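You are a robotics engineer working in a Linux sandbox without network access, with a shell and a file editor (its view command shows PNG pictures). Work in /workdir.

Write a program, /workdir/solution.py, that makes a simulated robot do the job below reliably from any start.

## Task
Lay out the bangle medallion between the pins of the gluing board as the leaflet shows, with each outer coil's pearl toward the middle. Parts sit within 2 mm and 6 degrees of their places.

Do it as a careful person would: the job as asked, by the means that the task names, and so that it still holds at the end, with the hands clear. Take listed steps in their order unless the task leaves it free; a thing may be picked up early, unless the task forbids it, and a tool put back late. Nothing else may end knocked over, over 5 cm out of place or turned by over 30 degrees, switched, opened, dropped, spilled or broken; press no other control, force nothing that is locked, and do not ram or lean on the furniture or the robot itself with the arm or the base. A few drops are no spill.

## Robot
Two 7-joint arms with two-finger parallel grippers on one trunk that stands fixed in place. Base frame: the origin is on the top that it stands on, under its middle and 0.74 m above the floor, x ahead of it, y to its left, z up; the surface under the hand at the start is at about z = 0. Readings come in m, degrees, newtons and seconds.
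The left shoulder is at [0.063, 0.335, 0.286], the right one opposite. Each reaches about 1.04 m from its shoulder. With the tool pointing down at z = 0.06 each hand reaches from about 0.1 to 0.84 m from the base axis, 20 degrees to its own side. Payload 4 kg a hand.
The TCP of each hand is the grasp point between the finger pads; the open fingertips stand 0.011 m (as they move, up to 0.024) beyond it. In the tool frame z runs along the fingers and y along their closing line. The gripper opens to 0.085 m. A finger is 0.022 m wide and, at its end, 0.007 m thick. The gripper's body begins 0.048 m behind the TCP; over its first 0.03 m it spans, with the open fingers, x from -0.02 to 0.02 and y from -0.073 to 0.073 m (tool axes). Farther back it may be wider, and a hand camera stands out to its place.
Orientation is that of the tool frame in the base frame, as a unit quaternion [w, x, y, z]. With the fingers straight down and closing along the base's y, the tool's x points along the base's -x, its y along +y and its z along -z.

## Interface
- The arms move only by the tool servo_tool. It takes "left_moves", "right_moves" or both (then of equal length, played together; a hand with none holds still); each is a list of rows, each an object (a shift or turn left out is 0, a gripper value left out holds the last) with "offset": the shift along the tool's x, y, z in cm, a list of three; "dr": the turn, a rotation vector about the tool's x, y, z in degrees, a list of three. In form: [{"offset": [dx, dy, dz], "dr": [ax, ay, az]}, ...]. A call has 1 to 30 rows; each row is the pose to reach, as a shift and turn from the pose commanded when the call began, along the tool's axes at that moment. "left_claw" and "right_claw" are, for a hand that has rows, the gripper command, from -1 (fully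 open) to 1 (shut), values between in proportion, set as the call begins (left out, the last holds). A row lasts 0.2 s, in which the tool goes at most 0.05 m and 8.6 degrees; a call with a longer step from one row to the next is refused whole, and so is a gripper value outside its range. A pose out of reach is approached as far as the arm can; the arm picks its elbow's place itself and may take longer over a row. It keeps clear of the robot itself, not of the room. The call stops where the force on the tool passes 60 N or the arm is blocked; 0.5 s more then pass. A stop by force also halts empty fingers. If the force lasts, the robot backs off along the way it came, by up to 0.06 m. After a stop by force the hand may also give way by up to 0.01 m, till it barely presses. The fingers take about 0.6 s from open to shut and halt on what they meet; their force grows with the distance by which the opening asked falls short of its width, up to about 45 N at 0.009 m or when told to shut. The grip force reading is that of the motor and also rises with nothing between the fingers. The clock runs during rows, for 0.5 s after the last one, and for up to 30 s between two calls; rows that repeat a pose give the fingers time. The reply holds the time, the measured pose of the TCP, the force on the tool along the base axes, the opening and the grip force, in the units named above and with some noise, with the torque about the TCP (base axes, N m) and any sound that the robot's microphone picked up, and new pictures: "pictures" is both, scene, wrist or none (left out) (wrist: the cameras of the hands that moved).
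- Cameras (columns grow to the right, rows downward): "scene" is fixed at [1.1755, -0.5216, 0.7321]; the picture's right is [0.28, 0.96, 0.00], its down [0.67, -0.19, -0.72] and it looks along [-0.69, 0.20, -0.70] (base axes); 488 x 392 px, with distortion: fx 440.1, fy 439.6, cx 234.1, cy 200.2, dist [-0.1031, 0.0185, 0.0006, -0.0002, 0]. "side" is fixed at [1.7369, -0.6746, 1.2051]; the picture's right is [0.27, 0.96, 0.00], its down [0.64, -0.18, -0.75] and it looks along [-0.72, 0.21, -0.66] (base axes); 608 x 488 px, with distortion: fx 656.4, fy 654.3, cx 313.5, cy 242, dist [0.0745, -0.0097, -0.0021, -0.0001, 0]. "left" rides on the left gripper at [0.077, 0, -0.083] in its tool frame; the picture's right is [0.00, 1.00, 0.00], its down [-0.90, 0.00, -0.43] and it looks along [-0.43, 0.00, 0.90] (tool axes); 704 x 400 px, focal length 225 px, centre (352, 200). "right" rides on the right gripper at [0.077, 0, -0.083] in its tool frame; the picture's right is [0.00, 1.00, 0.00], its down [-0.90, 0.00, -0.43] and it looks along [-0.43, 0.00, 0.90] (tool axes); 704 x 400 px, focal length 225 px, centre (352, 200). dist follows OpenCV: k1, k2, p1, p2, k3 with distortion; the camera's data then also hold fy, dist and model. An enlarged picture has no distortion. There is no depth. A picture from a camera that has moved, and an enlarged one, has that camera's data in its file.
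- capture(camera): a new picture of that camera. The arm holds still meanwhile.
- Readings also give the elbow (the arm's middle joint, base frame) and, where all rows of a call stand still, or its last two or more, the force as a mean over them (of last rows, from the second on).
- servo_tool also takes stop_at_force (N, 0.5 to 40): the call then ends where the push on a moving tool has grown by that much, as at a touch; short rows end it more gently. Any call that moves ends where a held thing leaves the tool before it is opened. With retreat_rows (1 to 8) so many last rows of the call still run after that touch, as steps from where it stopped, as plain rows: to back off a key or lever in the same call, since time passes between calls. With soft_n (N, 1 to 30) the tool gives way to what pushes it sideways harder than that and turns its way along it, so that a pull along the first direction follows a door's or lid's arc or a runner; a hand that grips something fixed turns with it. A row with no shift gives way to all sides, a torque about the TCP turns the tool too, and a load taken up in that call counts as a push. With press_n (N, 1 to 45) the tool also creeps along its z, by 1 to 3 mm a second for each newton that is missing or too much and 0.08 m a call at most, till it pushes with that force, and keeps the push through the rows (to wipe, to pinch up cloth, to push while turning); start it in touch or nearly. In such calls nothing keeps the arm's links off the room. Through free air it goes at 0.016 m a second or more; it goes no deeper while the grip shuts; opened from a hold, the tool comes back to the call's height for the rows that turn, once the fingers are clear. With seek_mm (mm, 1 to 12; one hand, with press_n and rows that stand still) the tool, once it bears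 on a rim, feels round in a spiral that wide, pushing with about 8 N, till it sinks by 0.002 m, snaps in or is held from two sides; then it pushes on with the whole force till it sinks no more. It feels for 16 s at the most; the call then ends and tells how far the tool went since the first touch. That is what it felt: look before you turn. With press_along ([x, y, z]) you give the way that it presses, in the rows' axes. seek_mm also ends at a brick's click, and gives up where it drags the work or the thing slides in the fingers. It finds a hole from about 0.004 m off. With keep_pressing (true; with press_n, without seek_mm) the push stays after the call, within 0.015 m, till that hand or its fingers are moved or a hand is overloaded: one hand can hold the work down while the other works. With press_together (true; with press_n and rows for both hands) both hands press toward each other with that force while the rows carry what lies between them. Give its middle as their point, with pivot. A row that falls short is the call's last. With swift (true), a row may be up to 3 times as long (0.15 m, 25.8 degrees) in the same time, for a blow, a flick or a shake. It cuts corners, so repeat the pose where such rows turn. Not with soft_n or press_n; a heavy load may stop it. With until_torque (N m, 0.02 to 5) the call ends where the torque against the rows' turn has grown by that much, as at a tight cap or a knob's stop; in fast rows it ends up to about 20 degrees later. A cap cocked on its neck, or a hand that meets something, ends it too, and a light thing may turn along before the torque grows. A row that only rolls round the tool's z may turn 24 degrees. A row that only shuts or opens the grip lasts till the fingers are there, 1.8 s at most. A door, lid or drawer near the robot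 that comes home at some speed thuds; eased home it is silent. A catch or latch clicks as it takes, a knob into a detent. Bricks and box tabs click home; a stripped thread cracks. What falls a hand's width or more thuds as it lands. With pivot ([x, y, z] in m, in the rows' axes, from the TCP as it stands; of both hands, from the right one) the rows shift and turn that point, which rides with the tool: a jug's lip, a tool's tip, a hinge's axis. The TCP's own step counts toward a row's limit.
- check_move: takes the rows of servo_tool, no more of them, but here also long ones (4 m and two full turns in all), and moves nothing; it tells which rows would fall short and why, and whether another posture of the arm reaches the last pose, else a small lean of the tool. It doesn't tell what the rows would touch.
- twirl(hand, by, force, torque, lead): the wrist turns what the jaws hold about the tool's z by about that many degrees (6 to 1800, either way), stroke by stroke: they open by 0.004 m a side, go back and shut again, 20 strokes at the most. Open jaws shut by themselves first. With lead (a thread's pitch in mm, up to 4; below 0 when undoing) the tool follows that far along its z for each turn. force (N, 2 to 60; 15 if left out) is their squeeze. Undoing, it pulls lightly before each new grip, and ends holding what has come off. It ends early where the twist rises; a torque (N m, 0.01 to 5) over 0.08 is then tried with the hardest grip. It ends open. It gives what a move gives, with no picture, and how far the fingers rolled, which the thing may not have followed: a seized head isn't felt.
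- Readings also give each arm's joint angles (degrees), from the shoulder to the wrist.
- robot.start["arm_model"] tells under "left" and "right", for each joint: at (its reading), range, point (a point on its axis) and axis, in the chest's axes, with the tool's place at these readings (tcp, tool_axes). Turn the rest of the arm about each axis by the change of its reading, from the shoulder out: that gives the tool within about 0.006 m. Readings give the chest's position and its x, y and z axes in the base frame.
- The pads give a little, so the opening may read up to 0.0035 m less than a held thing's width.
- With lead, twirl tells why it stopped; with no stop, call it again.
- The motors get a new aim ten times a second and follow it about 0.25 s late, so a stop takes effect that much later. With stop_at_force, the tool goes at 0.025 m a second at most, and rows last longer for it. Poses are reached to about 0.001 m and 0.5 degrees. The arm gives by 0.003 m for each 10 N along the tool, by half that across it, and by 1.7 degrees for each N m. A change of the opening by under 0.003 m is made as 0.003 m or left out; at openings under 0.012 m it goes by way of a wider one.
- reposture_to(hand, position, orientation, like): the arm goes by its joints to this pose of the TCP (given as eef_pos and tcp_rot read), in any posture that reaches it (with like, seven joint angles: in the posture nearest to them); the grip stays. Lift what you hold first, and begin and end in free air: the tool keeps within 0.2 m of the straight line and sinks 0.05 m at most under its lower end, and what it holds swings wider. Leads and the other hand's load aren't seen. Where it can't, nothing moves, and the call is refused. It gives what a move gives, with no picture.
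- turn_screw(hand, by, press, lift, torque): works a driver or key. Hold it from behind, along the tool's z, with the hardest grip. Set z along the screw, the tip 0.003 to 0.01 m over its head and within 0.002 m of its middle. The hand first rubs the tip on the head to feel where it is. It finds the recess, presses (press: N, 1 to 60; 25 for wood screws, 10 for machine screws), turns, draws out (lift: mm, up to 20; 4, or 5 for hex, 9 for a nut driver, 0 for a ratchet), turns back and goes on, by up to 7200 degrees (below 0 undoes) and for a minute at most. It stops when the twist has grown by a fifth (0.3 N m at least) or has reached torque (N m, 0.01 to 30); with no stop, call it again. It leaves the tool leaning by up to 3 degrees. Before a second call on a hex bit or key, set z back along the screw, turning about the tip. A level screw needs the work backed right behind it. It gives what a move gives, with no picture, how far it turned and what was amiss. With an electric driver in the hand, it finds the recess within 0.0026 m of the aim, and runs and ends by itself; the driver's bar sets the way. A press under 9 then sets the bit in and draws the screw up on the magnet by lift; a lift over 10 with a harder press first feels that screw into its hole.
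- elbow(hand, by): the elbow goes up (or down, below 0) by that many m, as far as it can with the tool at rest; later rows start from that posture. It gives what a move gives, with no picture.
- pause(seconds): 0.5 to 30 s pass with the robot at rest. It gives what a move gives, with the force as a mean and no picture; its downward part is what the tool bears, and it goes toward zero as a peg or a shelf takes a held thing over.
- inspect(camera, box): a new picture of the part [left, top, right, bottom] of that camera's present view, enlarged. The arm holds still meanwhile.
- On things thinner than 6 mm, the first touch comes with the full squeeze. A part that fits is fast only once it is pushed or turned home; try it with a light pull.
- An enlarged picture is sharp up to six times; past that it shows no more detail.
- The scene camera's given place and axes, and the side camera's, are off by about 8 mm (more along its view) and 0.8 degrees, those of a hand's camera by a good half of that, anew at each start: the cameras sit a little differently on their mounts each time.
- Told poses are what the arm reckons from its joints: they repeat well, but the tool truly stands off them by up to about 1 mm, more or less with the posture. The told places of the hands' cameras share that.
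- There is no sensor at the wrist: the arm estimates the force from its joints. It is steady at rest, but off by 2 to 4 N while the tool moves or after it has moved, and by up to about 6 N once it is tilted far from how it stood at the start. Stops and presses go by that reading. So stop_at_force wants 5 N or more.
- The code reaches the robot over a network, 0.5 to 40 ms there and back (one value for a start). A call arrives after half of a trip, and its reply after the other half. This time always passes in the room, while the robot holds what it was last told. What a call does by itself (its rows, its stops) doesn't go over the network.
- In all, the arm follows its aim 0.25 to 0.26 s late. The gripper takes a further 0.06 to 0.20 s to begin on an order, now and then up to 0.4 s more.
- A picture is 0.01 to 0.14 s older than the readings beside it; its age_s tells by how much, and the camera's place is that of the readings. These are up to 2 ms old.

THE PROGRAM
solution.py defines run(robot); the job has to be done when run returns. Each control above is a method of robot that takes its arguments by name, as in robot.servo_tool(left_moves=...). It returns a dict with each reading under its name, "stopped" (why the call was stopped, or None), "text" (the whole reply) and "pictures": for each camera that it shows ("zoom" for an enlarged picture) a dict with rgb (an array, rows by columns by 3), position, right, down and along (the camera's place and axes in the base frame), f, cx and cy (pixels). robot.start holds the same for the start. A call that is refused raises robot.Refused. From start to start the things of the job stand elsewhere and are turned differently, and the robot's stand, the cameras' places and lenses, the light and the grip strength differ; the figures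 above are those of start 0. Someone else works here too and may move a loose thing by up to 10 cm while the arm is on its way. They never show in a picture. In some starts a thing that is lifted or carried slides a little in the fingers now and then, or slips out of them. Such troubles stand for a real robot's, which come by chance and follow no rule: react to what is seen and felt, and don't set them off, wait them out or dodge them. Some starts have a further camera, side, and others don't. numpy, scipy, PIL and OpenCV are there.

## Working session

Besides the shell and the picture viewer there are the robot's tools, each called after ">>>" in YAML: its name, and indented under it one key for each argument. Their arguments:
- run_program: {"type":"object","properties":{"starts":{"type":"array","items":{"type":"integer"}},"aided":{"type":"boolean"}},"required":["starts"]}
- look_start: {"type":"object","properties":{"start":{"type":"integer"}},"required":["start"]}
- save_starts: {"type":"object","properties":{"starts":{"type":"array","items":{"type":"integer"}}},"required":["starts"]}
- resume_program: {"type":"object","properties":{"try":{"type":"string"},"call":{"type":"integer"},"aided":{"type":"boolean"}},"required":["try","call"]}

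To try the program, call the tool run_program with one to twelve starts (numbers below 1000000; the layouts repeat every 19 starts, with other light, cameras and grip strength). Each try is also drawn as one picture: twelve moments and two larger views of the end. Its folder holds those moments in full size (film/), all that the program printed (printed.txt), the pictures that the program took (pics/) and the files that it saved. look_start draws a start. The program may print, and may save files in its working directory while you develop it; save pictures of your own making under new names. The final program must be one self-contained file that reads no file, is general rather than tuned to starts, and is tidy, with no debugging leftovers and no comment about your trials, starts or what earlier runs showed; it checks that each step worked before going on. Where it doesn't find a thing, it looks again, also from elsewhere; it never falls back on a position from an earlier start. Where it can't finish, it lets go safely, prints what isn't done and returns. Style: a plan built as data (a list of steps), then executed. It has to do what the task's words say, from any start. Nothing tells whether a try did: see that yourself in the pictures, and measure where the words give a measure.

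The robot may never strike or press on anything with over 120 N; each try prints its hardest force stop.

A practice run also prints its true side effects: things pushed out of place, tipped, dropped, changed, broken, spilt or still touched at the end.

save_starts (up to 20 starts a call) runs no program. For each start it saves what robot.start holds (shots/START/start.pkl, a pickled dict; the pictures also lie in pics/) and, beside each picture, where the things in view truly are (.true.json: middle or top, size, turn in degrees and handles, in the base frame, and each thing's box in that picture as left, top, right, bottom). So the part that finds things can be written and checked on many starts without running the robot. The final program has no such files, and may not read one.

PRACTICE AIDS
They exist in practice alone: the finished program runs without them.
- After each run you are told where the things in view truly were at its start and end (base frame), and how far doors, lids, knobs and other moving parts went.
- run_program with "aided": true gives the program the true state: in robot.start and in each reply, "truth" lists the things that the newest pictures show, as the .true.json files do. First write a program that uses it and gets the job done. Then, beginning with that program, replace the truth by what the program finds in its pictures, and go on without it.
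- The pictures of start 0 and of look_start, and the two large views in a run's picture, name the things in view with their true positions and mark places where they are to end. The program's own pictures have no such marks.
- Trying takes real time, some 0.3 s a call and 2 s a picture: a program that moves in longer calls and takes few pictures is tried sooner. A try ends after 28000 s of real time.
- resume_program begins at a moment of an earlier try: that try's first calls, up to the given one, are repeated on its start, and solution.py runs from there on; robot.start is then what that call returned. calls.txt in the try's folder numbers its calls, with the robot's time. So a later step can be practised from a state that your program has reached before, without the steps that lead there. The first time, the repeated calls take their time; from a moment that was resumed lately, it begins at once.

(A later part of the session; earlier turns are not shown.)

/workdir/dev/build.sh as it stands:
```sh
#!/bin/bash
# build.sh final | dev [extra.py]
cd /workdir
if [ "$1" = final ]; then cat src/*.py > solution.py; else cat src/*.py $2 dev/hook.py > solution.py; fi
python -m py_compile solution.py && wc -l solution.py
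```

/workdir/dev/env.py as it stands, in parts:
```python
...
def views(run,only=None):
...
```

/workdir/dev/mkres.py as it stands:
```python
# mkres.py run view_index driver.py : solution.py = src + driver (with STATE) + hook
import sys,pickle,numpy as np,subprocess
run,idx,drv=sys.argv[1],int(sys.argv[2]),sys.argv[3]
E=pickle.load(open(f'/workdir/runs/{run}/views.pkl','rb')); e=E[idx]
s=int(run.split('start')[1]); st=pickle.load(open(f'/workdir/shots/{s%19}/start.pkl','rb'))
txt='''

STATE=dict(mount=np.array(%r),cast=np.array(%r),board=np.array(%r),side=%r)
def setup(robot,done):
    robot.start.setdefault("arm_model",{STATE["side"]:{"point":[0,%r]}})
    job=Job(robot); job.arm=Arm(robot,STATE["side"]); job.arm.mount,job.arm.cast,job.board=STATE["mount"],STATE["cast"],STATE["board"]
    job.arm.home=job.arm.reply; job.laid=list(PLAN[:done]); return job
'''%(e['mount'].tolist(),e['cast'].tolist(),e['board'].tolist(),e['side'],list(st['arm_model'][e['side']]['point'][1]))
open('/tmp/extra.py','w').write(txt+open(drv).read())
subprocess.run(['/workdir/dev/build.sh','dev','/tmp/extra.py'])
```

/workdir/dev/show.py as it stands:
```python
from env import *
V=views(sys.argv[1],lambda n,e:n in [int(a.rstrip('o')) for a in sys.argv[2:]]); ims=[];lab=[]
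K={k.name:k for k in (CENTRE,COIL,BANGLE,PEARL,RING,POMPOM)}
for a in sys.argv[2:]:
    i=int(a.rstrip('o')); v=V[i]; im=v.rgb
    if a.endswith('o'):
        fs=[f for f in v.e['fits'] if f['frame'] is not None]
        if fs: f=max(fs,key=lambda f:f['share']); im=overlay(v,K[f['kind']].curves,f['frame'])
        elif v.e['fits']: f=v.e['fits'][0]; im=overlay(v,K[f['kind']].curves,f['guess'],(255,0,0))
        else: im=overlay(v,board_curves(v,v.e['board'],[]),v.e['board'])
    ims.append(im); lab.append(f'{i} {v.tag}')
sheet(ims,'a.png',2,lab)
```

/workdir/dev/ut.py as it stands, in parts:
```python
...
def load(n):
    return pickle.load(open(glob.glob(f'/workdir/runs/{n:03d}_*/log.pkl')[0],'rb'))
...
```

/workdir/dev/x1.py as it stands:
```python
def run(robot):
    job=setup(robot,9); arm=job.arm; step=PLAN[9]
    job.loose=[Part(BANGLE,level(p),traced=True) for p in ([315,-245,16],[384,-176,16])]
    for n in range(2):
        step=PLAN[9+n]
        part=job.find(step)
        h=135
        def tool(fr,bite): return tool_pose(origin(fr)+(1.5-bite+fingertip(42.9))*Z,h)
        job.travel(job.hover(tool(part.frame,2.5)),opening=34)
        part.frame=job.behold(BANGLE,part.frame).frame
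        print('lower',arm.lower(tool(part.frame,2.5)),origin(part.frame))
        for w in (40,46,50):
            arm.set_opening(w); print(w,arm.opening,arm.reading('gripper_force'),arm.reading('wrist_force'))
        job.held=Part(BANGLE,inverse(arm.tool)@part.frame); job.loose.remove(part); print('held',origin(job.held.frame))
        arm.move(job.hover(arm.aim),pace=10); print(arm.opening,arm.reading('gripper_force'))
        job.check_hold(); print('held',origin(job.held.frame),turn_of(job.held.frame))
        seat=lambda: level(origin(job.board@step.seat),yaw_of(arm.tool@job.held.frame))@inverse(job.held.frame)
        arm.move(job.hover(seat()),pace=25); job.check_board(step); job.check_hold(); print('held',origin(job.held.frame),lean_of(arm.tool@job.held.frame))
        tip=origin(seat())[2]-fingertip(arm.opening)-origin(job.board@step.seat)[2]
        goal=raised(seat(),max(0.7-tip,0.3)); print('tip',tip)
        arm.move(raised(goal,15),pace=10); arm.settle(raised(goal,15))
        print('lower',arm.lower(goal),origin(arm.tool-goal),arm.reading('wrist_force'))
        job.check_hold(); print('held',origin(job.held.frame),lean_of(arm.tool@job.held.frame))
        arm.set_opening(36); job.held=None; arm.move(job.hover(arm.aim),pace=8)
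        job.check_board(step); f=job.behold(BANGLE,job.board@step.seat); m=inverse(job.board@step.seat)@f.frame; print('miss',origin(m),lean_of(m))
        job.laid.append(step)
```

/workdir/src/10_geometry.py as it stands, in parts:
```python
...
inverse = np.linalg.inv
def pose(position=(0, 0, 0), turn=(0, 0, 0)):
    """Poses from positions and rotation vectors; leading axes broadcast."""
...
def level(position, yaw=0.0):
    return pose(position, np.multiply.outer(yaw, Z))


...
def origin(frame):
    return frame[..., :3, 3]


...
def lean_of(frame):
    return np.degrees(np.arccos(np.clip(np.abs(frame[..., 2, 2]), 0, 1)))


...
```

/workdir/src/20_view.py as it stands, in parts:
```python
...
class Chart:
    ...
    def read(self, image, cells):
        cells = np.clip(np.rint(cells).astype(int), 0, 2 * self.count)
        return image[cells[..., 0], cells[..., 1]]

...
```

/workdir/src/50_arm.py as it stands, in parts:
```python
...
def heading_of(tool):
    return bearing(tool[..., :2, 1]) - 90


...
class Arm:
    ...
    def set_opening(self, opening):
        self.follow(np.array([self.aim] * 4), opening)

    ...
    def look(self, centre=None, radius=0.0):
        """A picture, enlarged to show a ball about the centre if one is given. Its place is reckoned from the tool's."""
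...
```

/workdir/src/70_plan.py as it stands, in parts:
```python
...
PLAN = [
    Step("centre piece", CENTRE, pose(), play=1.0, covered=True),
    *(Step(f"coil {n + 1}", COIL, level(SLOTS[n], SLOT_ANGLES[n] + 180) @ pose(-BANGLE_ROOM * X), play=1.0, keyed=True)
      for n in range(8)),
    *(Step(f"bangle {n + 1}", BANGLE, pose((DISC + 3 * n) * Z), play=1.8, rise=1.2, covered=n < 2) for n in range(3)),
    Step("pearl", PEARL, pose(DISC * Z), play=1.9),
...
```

>>> resume_program:
  try: "021_start22"
  call: 259
  aided: true

```text
start 22: the program ran to its end; ended at 281 s after 12 calls; force stops 0; side effects: md bangle2 is still touched; picture: runs/023_start22/film.png
truly, at the start (base frame, m): pink centre piece middle [0.46, -0.265, 0.006], turned 142.0 degrees; pearl coil middle [0.683, -0.399, 0.005], turned -58.0 degrees; pearl coil middle [0.717, -0.478, 0.005], turned -163.0 degrees; pearl coil middle [0.608, -0.501, 0.005], turned -153.0 degrees; pearl coil middle [0.652, -0.467, 0.005], turned -60.0 degrees; pearl coil middle [0.571, -0.574, 0.005], turned 91.0 degrees; pearl coil middle [0.683, -0.597, 0.005], turned -111.0 degrees; pearl coil middle [0.528, -0.621, 0.005], turned 153.0 degrees; pearl coil middle [0.658, -0.653, 0.005], turned 32.0 degrees; thin bangle middle [0.384, -0.176, 0.018], turned 135.0 degrees; thin bangle middle [0.315, -0.245, 0.018], turned 135.0 degrees; thin bangle middle [0.246, -0.315, 0.018], turned 135.0 degrees; loose pearl middle [0.414, -0.347, 0.017], turned 132.0 degrees; hanging ring middle [0.341, -0.418, 0.004], turned 139.0 degrees; tight pompom middle [0.581, -0.293, 0.017], turned -172.0 degrees; medallion leaflet middle [0.291, -0.598, 0.133], turned 133.0 degrees
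truly, at the end (base frame, m): pink centre piece middle [0.496, -0.451, 0.024], turned 119.0 degrees; pearl coil middle [0.545, -0.452, 0.023], turned 3.0 degrees; pearl coil middle [0.532, -0.416, 0.023], turned 44.0 degrees; pearl coil middle [0.496, -0.499, 0.023], turned -89.0 degrees; pearl coil middle [0.531, -0.485, 0.023], turned -44.0 degrees; pearl coil middle [0.462, -0.486, 0.023], turned -137.0 degrees; pearl coil middle [0.462, -0.417, 0.024], turned 137.0 degrees; pearl coil middle [0.498, -0.402, 0.023], turned 90.0 degrees; pearl coil middle [0.447, -0.451, 0.023], turned 180.0 degrees; thin bangle middle [0.384, -0.176, 0.018], turned 135.0 degrees; thin bangle middle [0.315, -0.246, 0.054], turned 135.0 degrees; thin bangle middle [0.246, -0.315, 0.018], turned 135.0 degrees; hanging ring middle [0.341, -0.418, 0.004], turned 139.0 degrees; tight pompom middle [0.581, -0.293, 0.017], turned -172.0 degrees; bangle rest middle [0.315, -0.245, 0.008], turned 135.0 degrees; pearl stand middle [0.414, -0.347, 0.007], turned 132.0 degrees
lower True [ 315.72 -245.39   15.76]
40 40.9 0.1 [ 0.1 -0.8  0.9]
46 45.1 0.0 [ 0.  -0.7  0.7]
50 51.2 0.2 [ 0.  -0.8  0.9]
held [ 0.24  0.37 21.54]
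51.2 0.1
Traceback (most recent call last):
  File "solution.py", line 1544, in run
    try: _run(_Proxy(robot))
         ~~~~^^^^^^^^^^^^^^^
  File "solution.py", line 1438, in run
    job.check_hold(); print('held',origin(job.held.frame),turn_of(job.held.frame))
    ~~~~~~~~~~~~~~^^
  File "solution.py", line 1504, in g
    try: r=f(self,*a,**k)
           ~^^^^^^^^^^^^^
  File "solution.py", line 1213, in check_hold
    raise Setback("it isn't to be seen in the fingers")
<run_path>.Setback: it isn't to be seen in the fingers

real 6 s, 2 pictures
```

```bash
cd /workdir/dev; python - <<'EOF'
s=open('x1.py').read()
s=s.replace("def run(robot):\n","Arm.holds=True\ndef run(robot):\n").replace("for w in (40,46,50):\n            arm.set_opening(w);","for w in ((46,50),(47,))[n]:\n            arm.set_opening(w); arm.look(origin(part.frame),45);")
open('x1.py','w').write(s)
EOF
python mkres.py 021_start22 79 x1.py
```

```text
1548 solution.py
```

>>> resume_program:
  try: "021_start22"
  call: 259
  aided: true

```text
start 22: the program ran to its end; ended at 312 s after 52 calls; force stops 0; side effects: none; picture: runs/024_start22/film.png
truly, at the start (base frame, m): pink centre piece middle [0.46, -0.265, 0.006], turned 142.0 degrees; pearl coil middle [0.683, -0.399, 0.005], turned -58.0 degrees; pearl coil middle [0.717, -0.478, 0.005], turned -163.0 degrees; pearl coil middle [0.608, -0.501, 0.005], turned -153.0 degrees; pearl coil middle [0.652, -0.467, 0.005], turned -60.0 degrees; pearl coil middle [0.571, -0.574, 0.005], turned 91.0 degrees; pearl coil middle [0.683, -0.597, 0.005], turned -111.0 degrees; pearl coil middle [0.528, -0.621, 0.005], turned 153.0 degrees; pearl coil middle [0.658, -0.653, 0.005], turned 32.0 degrees; thin bangle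 middle [0.384, -0.176, 0.018], turned 135.0 degrees; thin bangle middle [0.315, -0.245, 0.018], turned 135.0 degrees; thin bangle middle [0.246, -0.315, 0.018], turned 135.0 degrees; loose pearl middle [0.414, -0.347, 0.017], turned 132.0 degrees; hanging ring middle [0.341, -0.418, 0.004], turned 139.0 degrees; tight pompom middle [0.581, -0.293, 0.017], turned -172.0 degrees; medallion leaflet middle [0.291, -0.598, 0.133], turned 133.0 degrees
truly, at the end (base frame, m): pink centre piece middle [0.496, -0.451, 0.024], turned 119.0 degrees; pearl coil middle [0.545, -0.452, 0.023], turned 3.0 degrees; pearl coil middle [0.532, -0.416, 0.023], turned 44.0 degrees; pearl coil middle [0.496, -0.5, 0.023], turned -88.0 degrees; pearl coil middle [0.531, -0.486, 0.023], turned -43.0 degrees; pearl coil middle [0.461, -0.487, 0.023], turned -137.0 degrees; pearl coil middle [0.462, -0.416, 0.023], turned 137.0 degrees; pearl coil middle [0.497, -0.401, 0.026], turned 91.0 degrees; pearl coil middle [0.447, -0.451, 0.023], turned 180.0 degrees; thin bangle middle [0.497, -0.451, 0.024], turned 135.0 degrees; thin bangle middle [0.496, -0.451, 0.021], turned 135.0 degrees; thin bangle middle [0.246, -0.315, 0.018], turned 135.0 degrees; loose pearl middle [0.414, -0.347, 0.017], turned 132.0 degrees; hanging ring middle [0.341, -0.418, 0.004], turned 139.0 degrees; tight pompom middle [0.581, -0.293, 0.017], turned -172.0 degrees; gluing board middle [0.497, -0.451, 0.016], turned 135.0 degrees
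lower True [ 315.65 -245.54   15.71]
46 45.1 0.1 [0.5 0.1 0.2]
50 51.2 0.1 [ 0.4 -0.1  0. ]
held [-0.22 -0.15 21.69]
51.2 0.0
held [ 0.13  0.43 20.66] [166.11 -69.04   0.36]
held [-0.07  0.13 20.32] 0.1621981543108546
tip -0.7022896462933836
lower True [ 1.15 -0.36  1.38] [0.4 0.2 7.3]
held [-0.67  1.83 19.36] 7.551675940610275
miss [ 0.43 -0.06  0.09] 0.00010124689971122166
lower True [ 384.37 -175.72   15.56]
47 46.5 0.0 [-0.9 -0.1  0.6]
held [ 0.3  -0.3  20.94]
46.5 0.0
held [ 0.09  0.24 20.53] [-166.33   68.51    0.18]
held [ 0.03  0.52 20.12] 0.00047145934257864815
tip -1.738604228238266
lower True [ 0.18 -0.3  -0.23] [-0.5 -0.5 -0.8]
held [-0.01  0.03 20.26] 0.16218763039098133
miss [-0.12  0.25  0.26] 0.0001361200110593861
real 26 s, 19 pictures
```

```bash
cd /workdir/dev; grep -E 'view|TRUTH' ../runs/024_start22/trace.txt | cut -c1-60 | grep view | head -20 | tr -s ' ' | cut -d' ' -f2-4 | tr '\n' '|'; python show.py 024_start22 3 6 7 9 16 18
```

```text
view 0 look_down_at|view 1 run|view 2 run|view 3 run|view 4 check_hold|view 5 check_board|view 6 check_hold|view 7 check_hold|view 8 check_board|view 9 run|view 10 look_down_at|view 11 run|view 12 run|view 13 check_hold|view 14 check_board|view 15 check_hold|view 16 check_hold|view 17 check_board|view 18 run|
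```

View /workdir/dev/a.png

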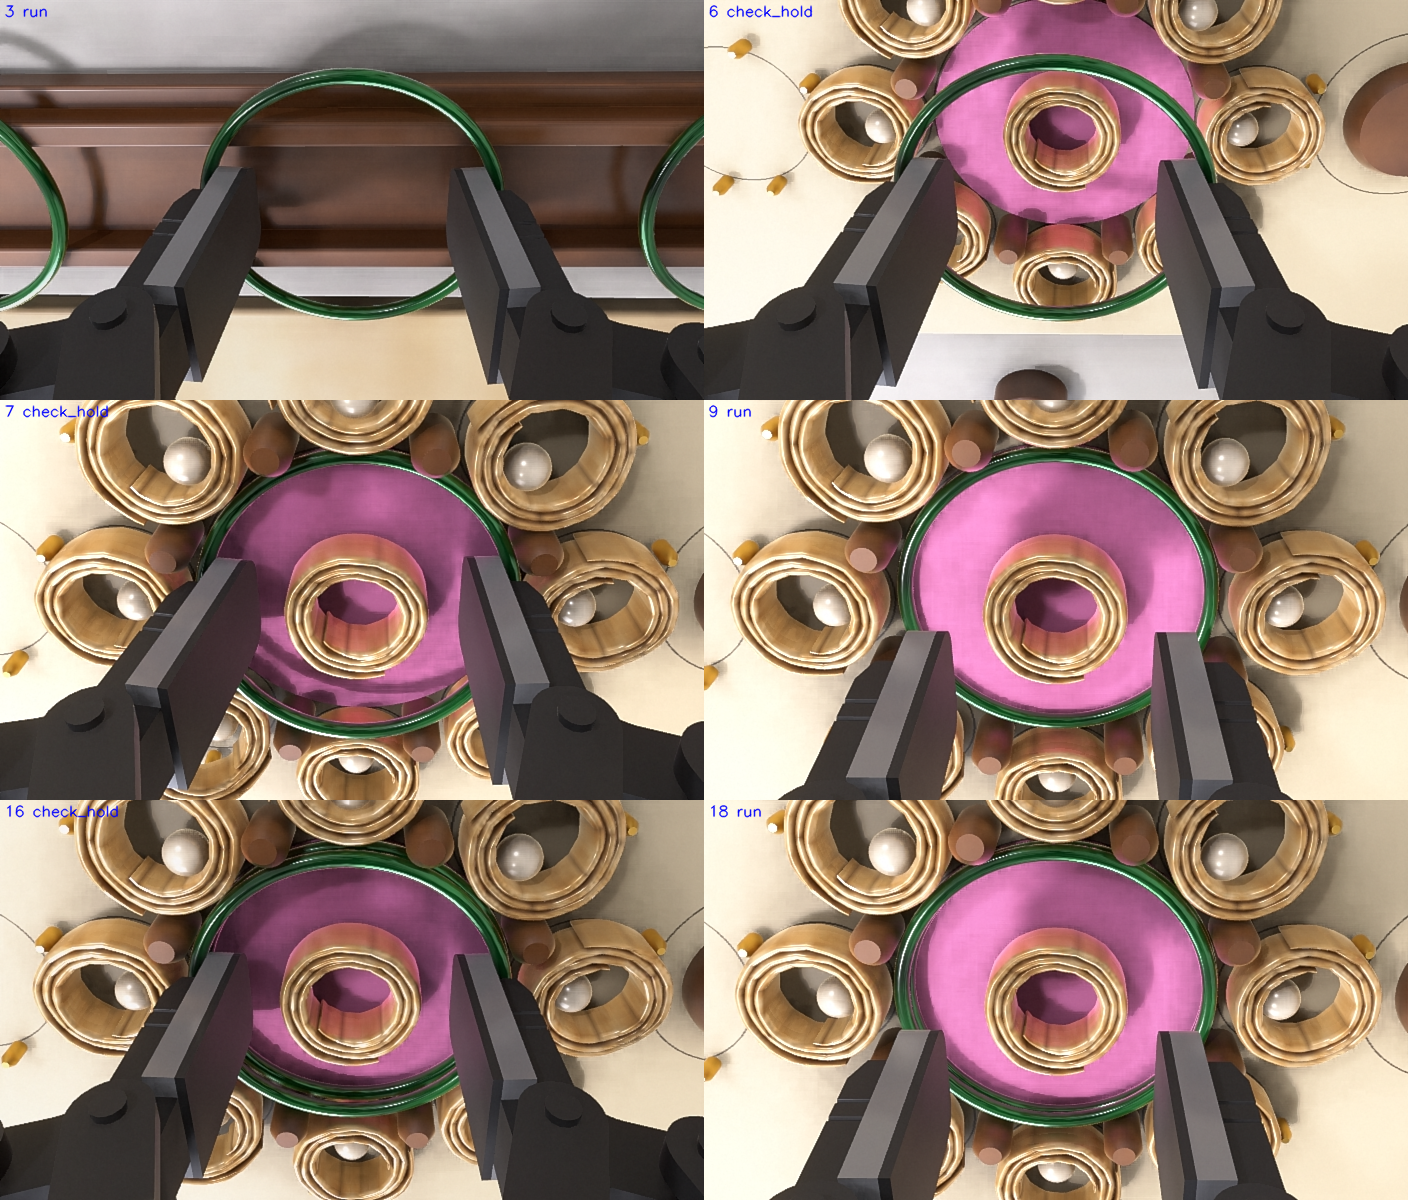

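```bash
cd /workdir/dev; cat > t60.py <<'EOF'
from env import *
rows=[]
for r in sorted(glob.glob('/workdir/runs/02[01]_*')+glob.glob('/workdir/runs/018_*')):
    E=pickle.load(open(r+'/views.pkl','rb'))
    for n,e in enumerate(E):
        if e['tag']=='attempt' and e['step'].startswith('bangle') and E[n-2]['tag']=='check_hold':
            h=E[n-2]; f=e['fits'][-1]['frame']; g=h['fits'][-1]['frame']
            if f is None: continue
            k=int(e['step'][-1]); seat=e['board']@PLAN[8+k].seat
            T=level((0,0,0),heading_of(h['tool'])); loc=lambda v:(inverse(T)[:3,:3]@v)[:2]
            seat0=h['board']@PLAN[8+k].seat
            held=origin(inverse(h['tool'])@g)
            hang=origin(f-seat)[2]>1.4
            rows.append((hang,k,r[-10:],loc(origin(g-seat0)),loc(origin(h['tool']@pose(held*[1,0,1])-seat0))[1],origin(g-h['board'])[2],lean_of(g),lean_of(h['tool']),held[0],loc(origin(f-seat)),-loc(f[:3,2])*60,h['opening'],e['opening']))
for hang in (1,0):
    R=[x for x in rows if x[0]==hang]; print('hang',hang,len(R),[sum(x[1]==k for x in R) for k in (1,2,3)])
    for x in sorted(R,key=lambda x:x[1])[:(32 if hang else 0)]: print(' b%d %s rel%s ytool %.1f z%.1f lean%.0f tl%.0f hx%.0f -> shift%s high%s op%.1f>%.1f'%(x[1],x[2],x[3].round(1),*x[4:9],x[9].round(1),x[10].round(),x[11],x[12]))
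    print(' mean rel',np.mean([x[3] for x in R],0),'sd',np.std([x[3] for x in R],0),'ytool %.2f sd %.2f'%(np.mean([x[4] for x in R]),np.std([x[4] for x in R])),'z',np.mean([x[5] for x in R]),'tl',np.mean([x[7] for x in R]),'|hx|',np.mean([abs(x[8]) for x in R]))
EOF
python t60.py
```

```text
hang 1 36 [19, 12, 5]
 b1 018_start0 rel[0.1 0.3] ytool 0.8 z17.1 lean0 tl10 hx1 -> shift[0.1 0.7] high[-4.  7.] op66.7>71.0
 b1 18_start21 rel[0.  0.3] ytool 1.0 z17.5 lean0 tl5 hx1 -> shift[ 0.6 -1.2] high[-3. -8.] op66.8>71.2
 b1 18_start26 rel[-0.  -0.1] ytool 1.0 z18.5 lean0 tl5 hx-1 -> shift[-0.4  0.1] high[-5.  6.] op66.0>70.7
 b1 18_start30 rel[ 0.3 -0.7] ytool 0.3 z18.7 lean0 tl3 hx-1 -> shift[-0.5  0.7] high[-5.  7.] op66.8>71.3
 b1 18_start34 rel[-0.1  0.1] ytool -1.6 z20.2 lean0 tl8 hx3 -> shift[-0.3 -0.2] high[-6. -7.] op65.7>70.8
 b1 18_start35 rel[ 0.1 -0.4] ytool -1.6 z16.0 lean2 tl5 hx1 -> shift[-0.  -0.1] high[-5. -6.] op65.5>71.3
 b1 20_start11 rel[-0.4 -0.2] ytool -0.4 z18.3 lean0 tl2 hx0 -> shift[-0.7 -1.2] high[-6. -4.] op66.6>70.7
 b1 20_start13 rel[ 0.2 -0.1] ytool -0.0 z15.6 lean0 tl5 hx0 -> shift[ 0.6 -1.9] high[  0. -10.] op66.0>71.2
 b1 20_start15 rel[ 0.3 -0.2] ytool -0.1 z15.0 lean0 tl5 hx1 -> shift[-0.2  0.6] high[-5.  7.] op66.9>71.1
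 b1 20_start16 rel[-0.  -0.4] ytool -1.0 z15.9 lean0 tl5 hx1 -> shift[0.1 2.1] high[-0. 10.] op66.7>70.9
 b1 020_start2 rel[0.1 0. ] ytool 0.3 z17.3 lean0 tl4 hx0 -> shift[-0.  -2.3] high[ -1. -10.] op66.9>71.2
 b1 20_start24 rel[-0.4  0.2] ytool 0.1 z16.1 lean0 tl0 hx-0 -> shift[-0.5 -0.3] high[-7. -4.] op66.9>70.8
 b1 20_start27 rel[-0.2  0.5] ytool 0.8 z15.8 lean0 tl0 hx1 -> shift[ 0.  -0.7] high[-6. -5.] op66.7>70.7
 b1 20_start36 rel[-0.1 -0.3] ytool -0.1 z16.0 lean0 tl1 hx1 -> shift[ 0.5 -2.1] high[  2. -10.] op66.7>71.0
 b1 020_start4 rel[-0.  -0.3] ytool -0.3 z16.3 lean0 tl0 hx1 -> shift[-0.1  2.8] high[-2. 10.] op66.7>70.8
 b1 020_start7 rel[0.1 0.1] ytool 0.0 z16.6 lean0 tl0 hx0 -> shift[0.5 1.5] high[5. 8.] op66.8>70.7
 b1 021_start0 rel[0.2 0.1] ytool 0.0 z16.0 lean0 tl10 hx-0 -> shift[-0.4  0.7] high[-8.  3.] op66.7>71.0
 b1 21_start22 rel[0.1 0.2] ytool 0.3 z17.1 lean0 tl0 hx-0 -> shift[-0.1  2.5] high[-2. 10.] op66.9>70.8
 b1 021_start5 rel[-0.1  0.4] ytool 0.4 z16.0 lean0 tl1 hx0 -> shift[-0.3  2.1] high[-2.  9.] op66.5>70.4
 b2 18_start10 rel[0.  0.2] ytool 0.6 z17.8 lean0 tl10 hx-1 -> shift[0.2 0.4] high[-5.  0.] op66.7>70.8
 b2 18_start21 rel[ 0.2 -0.3] ytool 0.9 z16.8 lean0 tl1 hx0 -> shift[ 0.5 -1.3] high[-1. -5.] op66.8>71.2
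 b2 18_start35 rel[-0.1  0. ] ytool -0.9 z17.8 lean0 tl2 hx1 -> shift[0.5 1.4] high[-0.  5.] op67.0>70.9
 b2 18_start36 rel[0.4 0. ] ytool -0.7 z19.5 lean0 tl12 hx1 -> shift[0.1 0.9] high[-5.  4.] op66.7>71.0
 b2 20_start13 rel[-0.2  0.1] ytool -0.1 z16.0 lean0 tl0 hx0 -> shift[1.3 0.1] high[ 0. -0.] op66.8>70.8
 b2 20_start16 rel[ 0.3 -0.2] ytool 0.0 z16.5 lean0 tl0 hx1 -> shift[ 0.5 -1.8] high[-2. -7.] op66.7>70.9
 b2 020_start2 rel[-0.3 -0.6] ytool 0.2 z18.1 lean0 tl0 hx1 -> shift[ 1.  -0.8] high[ 2. -6.] op66.9>71.2
 b2 20_start37 rel[-0.4  0.2] ytool -0.1 z16.0 lean0 tl14 hx-1 -> shift[-0.9  0.6] high[-5.  1.] op66.3>71.6
 b2 021_start0 rel[-0.2 -0.4] ytool -0.7 z16.4 lean0 tl0 hx0 -> shift[0.6 2.3] high[-0.  6.] op66.7>71.4
 b2 21_start17 rel[-0.  -0.3] ytool -0.7 z17.2 lean0 tl12 hx-0 -> shift[-0.2  0. ] high[-5. -5.] op65.5>71.2
 b2 21_start20 rel[-0.2  0. ] ytool 0.5 z16.6 lean0 tl0 hx0 -> shift[ 1.  -0.9] high[-0. -6.] op66.5>71.5
 b2 021_start9 rel[-0.6 -0.2] ytool -0.6 z16.4 lean0 tl15 hx1 -> shift[-1.8  1.5] high[-6.  3.] op66.3>71.0
 b3 018_start0 rel[-0.4  0.4] ytool 0.4 z16.0 lean0 tl0 hx1 -> shift[1.9 1.2] high[0. 0.] op66.7>71.0
 mean rel [-0.02 -0.04] sd [0.26 0.31] ytool -0.07 sd 0.66 z 16.88912634618516 tl 4.325340337788102 |hx| 0.5906335442031015
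hang 0 60 [13, 20, 27]
 mean rel [0.06 0.  ] sd [0.37 0.3 ] ytool -0.05 sd 0.76 z 17.519210651370088 tl 6.661923598726924 |hx| 0.7136275186259212
```

```bash
cd /workdir; ls; ls src dev | head -150; wc -l src/*.py; cat dev/build.sh
```

```text
__pycache__
dev
pics
runs
shots
solution.py
src
start0
dev:
a.png
b.png
ba0.pkl
ba0.py
bl.pkl
build.sh
coil011.pkl
coilcal.pkl
cp.pkl
e.py
env.py
exp1.py
final_v1.py
gr.py
hook.py
lay.py
leaflet.png
lib0.py
m1.png
m2.png
mkres.py
pins.py
polar.npy
q.py
rect.py
show.py
sp.py
sp2.py
sub.py
t1.py
t10.py
t11.py
t12.py
t13.py
t14.py
t15.py
t16.py
t17.py
t18.py
t19.py
t2.py
t20.py
t21.py
t22.py
t23.py
t3.py
t30.py
t31.py
t32.py
t33.py
t34.py
t35.py
t36.py
t37.py
t4.py
t40.py
t41.py
t42.py
t43.py
t44.py
t45.py
t46.py
t47.py
t48.py
t5.py
t50.py
t51.py
t52.py
t53.py
t54.py
t55.py
t56.py
t57.py
t58.py
t59.py
t6.py
t60.py
t7.py
t8.py
t9.py
tr.sh
ut.py
x1.py

src:
00_head.py
10_geometry.py
20_view.py
30_fit.py
40_board.py
45_parts.py
50_arm.py
60_ground.py
70_plan.py
80_job.py
   19 src/00_head.py
   79 src/10_geometry.py
   85 src/20_view.py
   84 src/30_fit.py
   86 src/40_board.py
  181 src/45_parts.py
  177 src/50_arm.py
  113 src/60_ground.py
   34 src/70_plan.py
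  557 src/80_job.py
 1415 total
#!/bin/bash
# build.sh final | dev [extra.py]
cd /workdir
if [ "$1" = final ]; then cat src/*.py > solution.py; else cat src/*.py $2 dev/hook.py > solution.py; fi
python -m py_compile solution.py && wc -l solution.py
```

```bash
cd /workdir; cat src/00_head.py src/10_geometry.py src/20_view.py src/30_fit.py
```

```text
"""Lay out the bangle medallion between the pins of the gluing board.

Lengths are in mm and angles in degrees. Poses are 4 x 4 matrices in the base frame.
One arm does the job, guided by the camera on its hand: it finds the board, calibrates
the camera on it, surveys the table and then works through PLAN, part by part.
"""
from dataclasses import dataclass
from itertools import islice

import cv2
import numpy as np
from scipy import ndimage, optimize
from scipy.spatial.transform import Rotation


class Setback(Exception):
    """An attempt went wrong in a way that another attempt may put right."""


# ---------------------------------------------------------------- geometry

X, Y, Z = np.eye(3)
inverse = np.linalg.inv


def pose(position=(0, 0, 0), turn=(0, 0, 0)):
    """Poses from positions and rotation vectors; leading axes broadcast."""
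    position, turn = np.broadcast_arrays(np.asarray(position, float), np.asarray(turn, float))
    result = np.zeros(position.shape[:-1] + (4, 4))
    rotation = Rotation.from_rotvec(np.radians(turn).reshape(-1, 3)).as_matrix()
    result[..., :3, :3] = rotation.reshape(position.shape + (3,))
    result[..., :3, 3] = position
    result[..., 3, 3] = 1
    return result


def about(axis, angle):
    return pose(turn=np.multiply.outer(angle, axis))


def level(position, yaw=0.0):
    return pose(position, np.multiply.outer(yaw, Z))


def raised(frame, height):
    return pose(np.multiply.outer(height, Z)) @ frame


def origin(frame):
    return frame[..., :3, 3]


def turn_of(frame):
    return Rotation.from_matrix(frame[..., :3, :3]).as_rotvec(degrees=True)


def yaw_of(frame):
    return bearing(frame[..., :2, 0])


def lean_of(frame):
    return np.degrees(np.arccos(np.clip(np.abs(frame[..., 2, 2]), 0, 1)))


def apply(frame, points):
    return np.asarray(points, float) @ np.swapaxes(frame[..., :3, :3], -1, -2) + frame[..., None, :3, 3]


def bearing(vector):
    return np.degrees(np.arctan2(vector[..., 1], vector[..., 0]))


def toward(angle):
    angle = np.radians(angle)
    return np.stack([np.cos(angle), np.sin(angle), 0 * angle], -1)


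def wrapped(angle):
    return (angle + 180) % 360 - 180


def length(vector):
    return np.linalg.norm(vector, axis=-1)


def unit(vector):
    return vector / length(vector)[..., None]


def apart(first, second):
    """Level distance between two poses."""
    return length(origin(first)[..., :2] - origin(second)[..., :2])


def lattice(*axes):
    return np.stack(np.meshgrid(*axes, indexing="ij"), -1).reshape(-1, len(axes)).astype(float)


# ---------------------------------------------------------------- pictures

# A tone is a weighted sum of the logarithms of red, green and blue.
BRIGHT = (1 / 3, 1 / 3, 1 / 3)
WARM = (1, 0, -1)
PINK = (1, -2, 1)
GREEN = (-1, 1, 0)
RED = (1, -1, 0)
BROWN = (2 / 3, -1 / 3, -4 / 3)


class View:
    """A picture with its camera: mount is its true pose in its told one, cast its colour cast."""

    def __init__(self, picture, mount=np.eye(4), cast=0.0):
        self.rgb = np.ascontiguousarray(picture["rgb"], np.uint8)
        axes = np.array([picture["right"], picture["down"], picture["along"]], float).T
        self.told = pose(1000 * np.array(picture["position"]), Rotation.from_matrix(axes).as_rotvec(degrees=True))
        self.mount = mount
        self.focal = np.array([picture["f"], picture.get("fy", picture["f"])])
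        self.middle = np.array([picture["cx"], picture["cy"]])
        self.distortion = picture.get("dist", (0, 0))[:2]
        self.logs = cv2.GaussianBlur(np.log(self.rgb + np.float32(10)), (0, 0), 0.7) - np.float32(cast)

    @property
    def camera(self):
        return self.told @ self.mount

    def pixels(self, points):
        seen = apply(inverse(self.camera), points)
        flat = seen[..., :2] / np.maximum(seen[..., 2:], 1e-3)
        square = np.minimum((flat ** 2).sum(-1, keepdims=True), 1.5)
        flat = flat * (1 + self.distortion[0] * square + self.distortion[1] * square ** 2)
        return np.clip(flat * self.focal + self.middle, -1e4, 1e4)

    def rays(self, pixels):
        return unit(np.column_stack([(pixels - self.middle) / self.focal, np.ones(len(pixels))]) @ self.camera[:3, :3].T)

    def grain(self, point):
        """What one pixel measures at that point."""
        return max((point - origin(self.camera)) @ self.camera[:3, 2], 20.0) / self.focal[0]

    def colours(self, points, blur=0.0):
        """Log colours at an array of points of shape (rows, columns, 3); NaN outside the picture."""
        logs = cv2.GaussianBlur(self.logs, (0, 0), blur) if blur > 0.7 else self.logs
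        where = self.pixels(points).astype(np.float32)
        return cv2.remap(logs, where, None, cv2.INTER_LINEAR, borderValue=(np.nan,) * 3)


class Chart:
    """A view redrawn as a square map of the xy plane of a frame."""

    def __init__(self, view, frame, half, step):
        self.frame, self.step, self.count = frame, step, int(half / step)
        ticks = np.arange(-self.count, self.count + 1) * step
        self.points = apply(frame, lattice(ticks, ticks, [0])).reshape(len(ticks), len(ticks), 3)
        logs = view.colours(self.points, 0.4 * step / view.grain(origin(frame)))
        self.seen = np.isfinite(logs).all(-1)
        fill = np.median(logs[self.seen], 0) if self.seen.any() else 0
        self.logs = np.where(self.seen[..., None], logs, fill).astype(np.float32)

    def tone(self, weights):
        return self.logs @ np.float32(weights)

    def band(self, image, inner, outer):
        """The mean of the image over a ring about each cell."""
        reach = int(outer / self.step) + 1
        radius = np.hypot(*np.ogrid[-reach:reach + 1, -reach:reach + 1]) * self.step
        kernel = np.clip(np.minimum(radius - inner if inner else np.inf, outer - radius) / self.step + 0.5, 0, 1)
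        return cv2.filter2D(np.float32(image), -1, np.float32(kernel / kernel.sum()))

    def peaks(self, score, spacing, least):
        """The cells of the local maxima of a score, best first."""
        top = ndimage.maximum_filter(score, 2 * int(spacing / self.step) + 1)
        cells = np.argwhere((score == top) & (score > least) & self.seen)
        return cells[np.argsort(-score[tuple(cells.T)])]

    def read(self, image, cells):
        cells = np.clip(np.rint(cells).astype(int), 0, 2 * self.count)
        return image[cells[..., 0], cells[..., 1]]

    def frame_at(self, cell, yaw=0.0):
        return self.frame @ level(np.append((np.asarray(cell) - self.count) * self.step, 0), yaw)


# ---------------------------------------------------------------- fitting outlines to pictures

@dataclass
class Curve:
    """A dark line (side 0), or a border whose tone is higher inside (1) or outside (-1); with no tone, any border."""
    points: np.ndarray
    tangents: np.ndarray
    tone: tuple = BRIGHT
    contrast: float = 0.08
    side: int = 0
    swell: float = 0.0          # the border of a tube or ball lies this far out from the points
    ground: tuple = (-9, 9)     # the warmth allowed on both sides of it
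    blur: float = 0.0           # for a border with broad, even ground on both sides


@dataclass
class Fit:
    frame: np.ndarray
    share: float                # of the curves' points in view, those that the pictures bear out
    count: int


def circle(radius, count, centre=(0, 0, 0), **traits):
    angles = np.arange(count) * 360 / count
    return Curve(centre + radius * toward(angles), toward(angles + 90), **traits)


def trace(view, curve, frame, reach):
    """Seek a curve within reach of where the frame puts it.

    Gives a row for each point found: the point, the normal of the plane of sight in which it
    was found and that plane's distance from the base origin; also how many points were in view.
    """
    eye = origin(view.camera)
    points, tangents = apply(frame, curve.points), curve.tangents @ frame[:3, :3].T
    outward = unit(np.cross(tangents, eye - points))
    step = max(view.grain(origin(frame)) / 2, 0.05)
    flank = max(int(round(max(1.5 * curve.blur, 0.3 if curve.side else 0.55) / step)), 3 if curve.side else 5)
    span = int(reach / step) + 2
    offsets = np.arange(-span - flank, span + flank + 1) * step + curve.swell
    colours = view.colours(points[:, None] + offsets[:, None] * outward[:, None])
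    if curve.blur:
        colours = ndimage.gaussian_filter1d(colours, curve.blur / step, axis=1, mode="nearest")
    inner, middle, outer = colours[:, :-2 * flank], colours[:, flank:-flank], colours[:, 2 * flank:]
    if curve.tone is None:
        strength = shape = length(inner - outer)
    elif curve.side:
        strength = shape = curve.side * (inner - outer) @ curve.tone
    else:
        strength = np.minimum((inner - middle) @ curve.tone, (outer - middle) @ curve.tone)
        shape = ((inner + outer) / 2 - middle) @ curve.tone
    allowed = (colours @ WARM > curve.ground[0]) & (colours @ WARM < curve.ground[1])
    strength = np.where(allowed[:, :-2 * flank] & allowed[:, 2 * flank:], strength, 0)
    nearness = 1 - 0.4 * np.abs(np.arange(-span, span + 1)) / span
    best = np.clip(np.argmax(np.nan_to_num(strength) * nearness, 1), 1, 2 * span - 1)
    rows = np.arange(len(points))
    before, at, after = (shape[rows, best + k] for k in (-1, 0, 1))
    nudge = np.clip(0.5 * (before - after) / np.minimum(before - 2 * at + after, -1e-6), -2, 2)
    found = (strength[rows, best] > curve.contrast) & np.isfinite(nudge)
    spots = points + (offsets[best + flank] + step * nudge)[:, None] * outward
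    normals = unit(np.cross(tangents, eye - spots))
    table = np.column_stack([curve.points, normals, normals @ eye - curve.swell])
    return table[found], int(np.isfinite(middle[:, span, 0]).sum())


def fit(views, curves, guess, slack, reaches):
    """Refine a pose on the views. slack tells how far the guess may be off: level, up, lean, yaw."""
    stiffness = np.diag(np.array(slack, float)[[0, 0, 1, 2, 2, 3]] ** -2)
    frame = guess
    for reach in reaches:
        traces = [trace(view, curve, frame, reach) for view in views for curve in curves]
        local, normals, distances = np.split(np.vstack([table for table, _ in traces]), [3, 6], 1)
        for _ in range(6):
            points = apply(frame, local)
            misses = (normals * points).sum(1) - distances[:, 0]
            slopes = np.hstack([normals, np.radians(np.cross(points - origin(frame), normals))])
            weighted = slopes.T * 6 / (1 + (4 * misses / reach) ** 2)
            drift = np.append(origin(frame) - origin(guess), turn_of(frame @ inverse(guess)))
            change = -np.linalg.solve(weighted @ slopes + stiffness, weighted @ misses + stiffness @ drift)
            frame = pose(origin(frame) + change[:3], change[3:]) @ pose(-origin(frame)) @ frame
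    count = int((np.abs(misses) < 0.45 * reaches[-1]).sum())
    return Fit(frame, count / max(sum(seen for _, seen in traces), 1), count)
```

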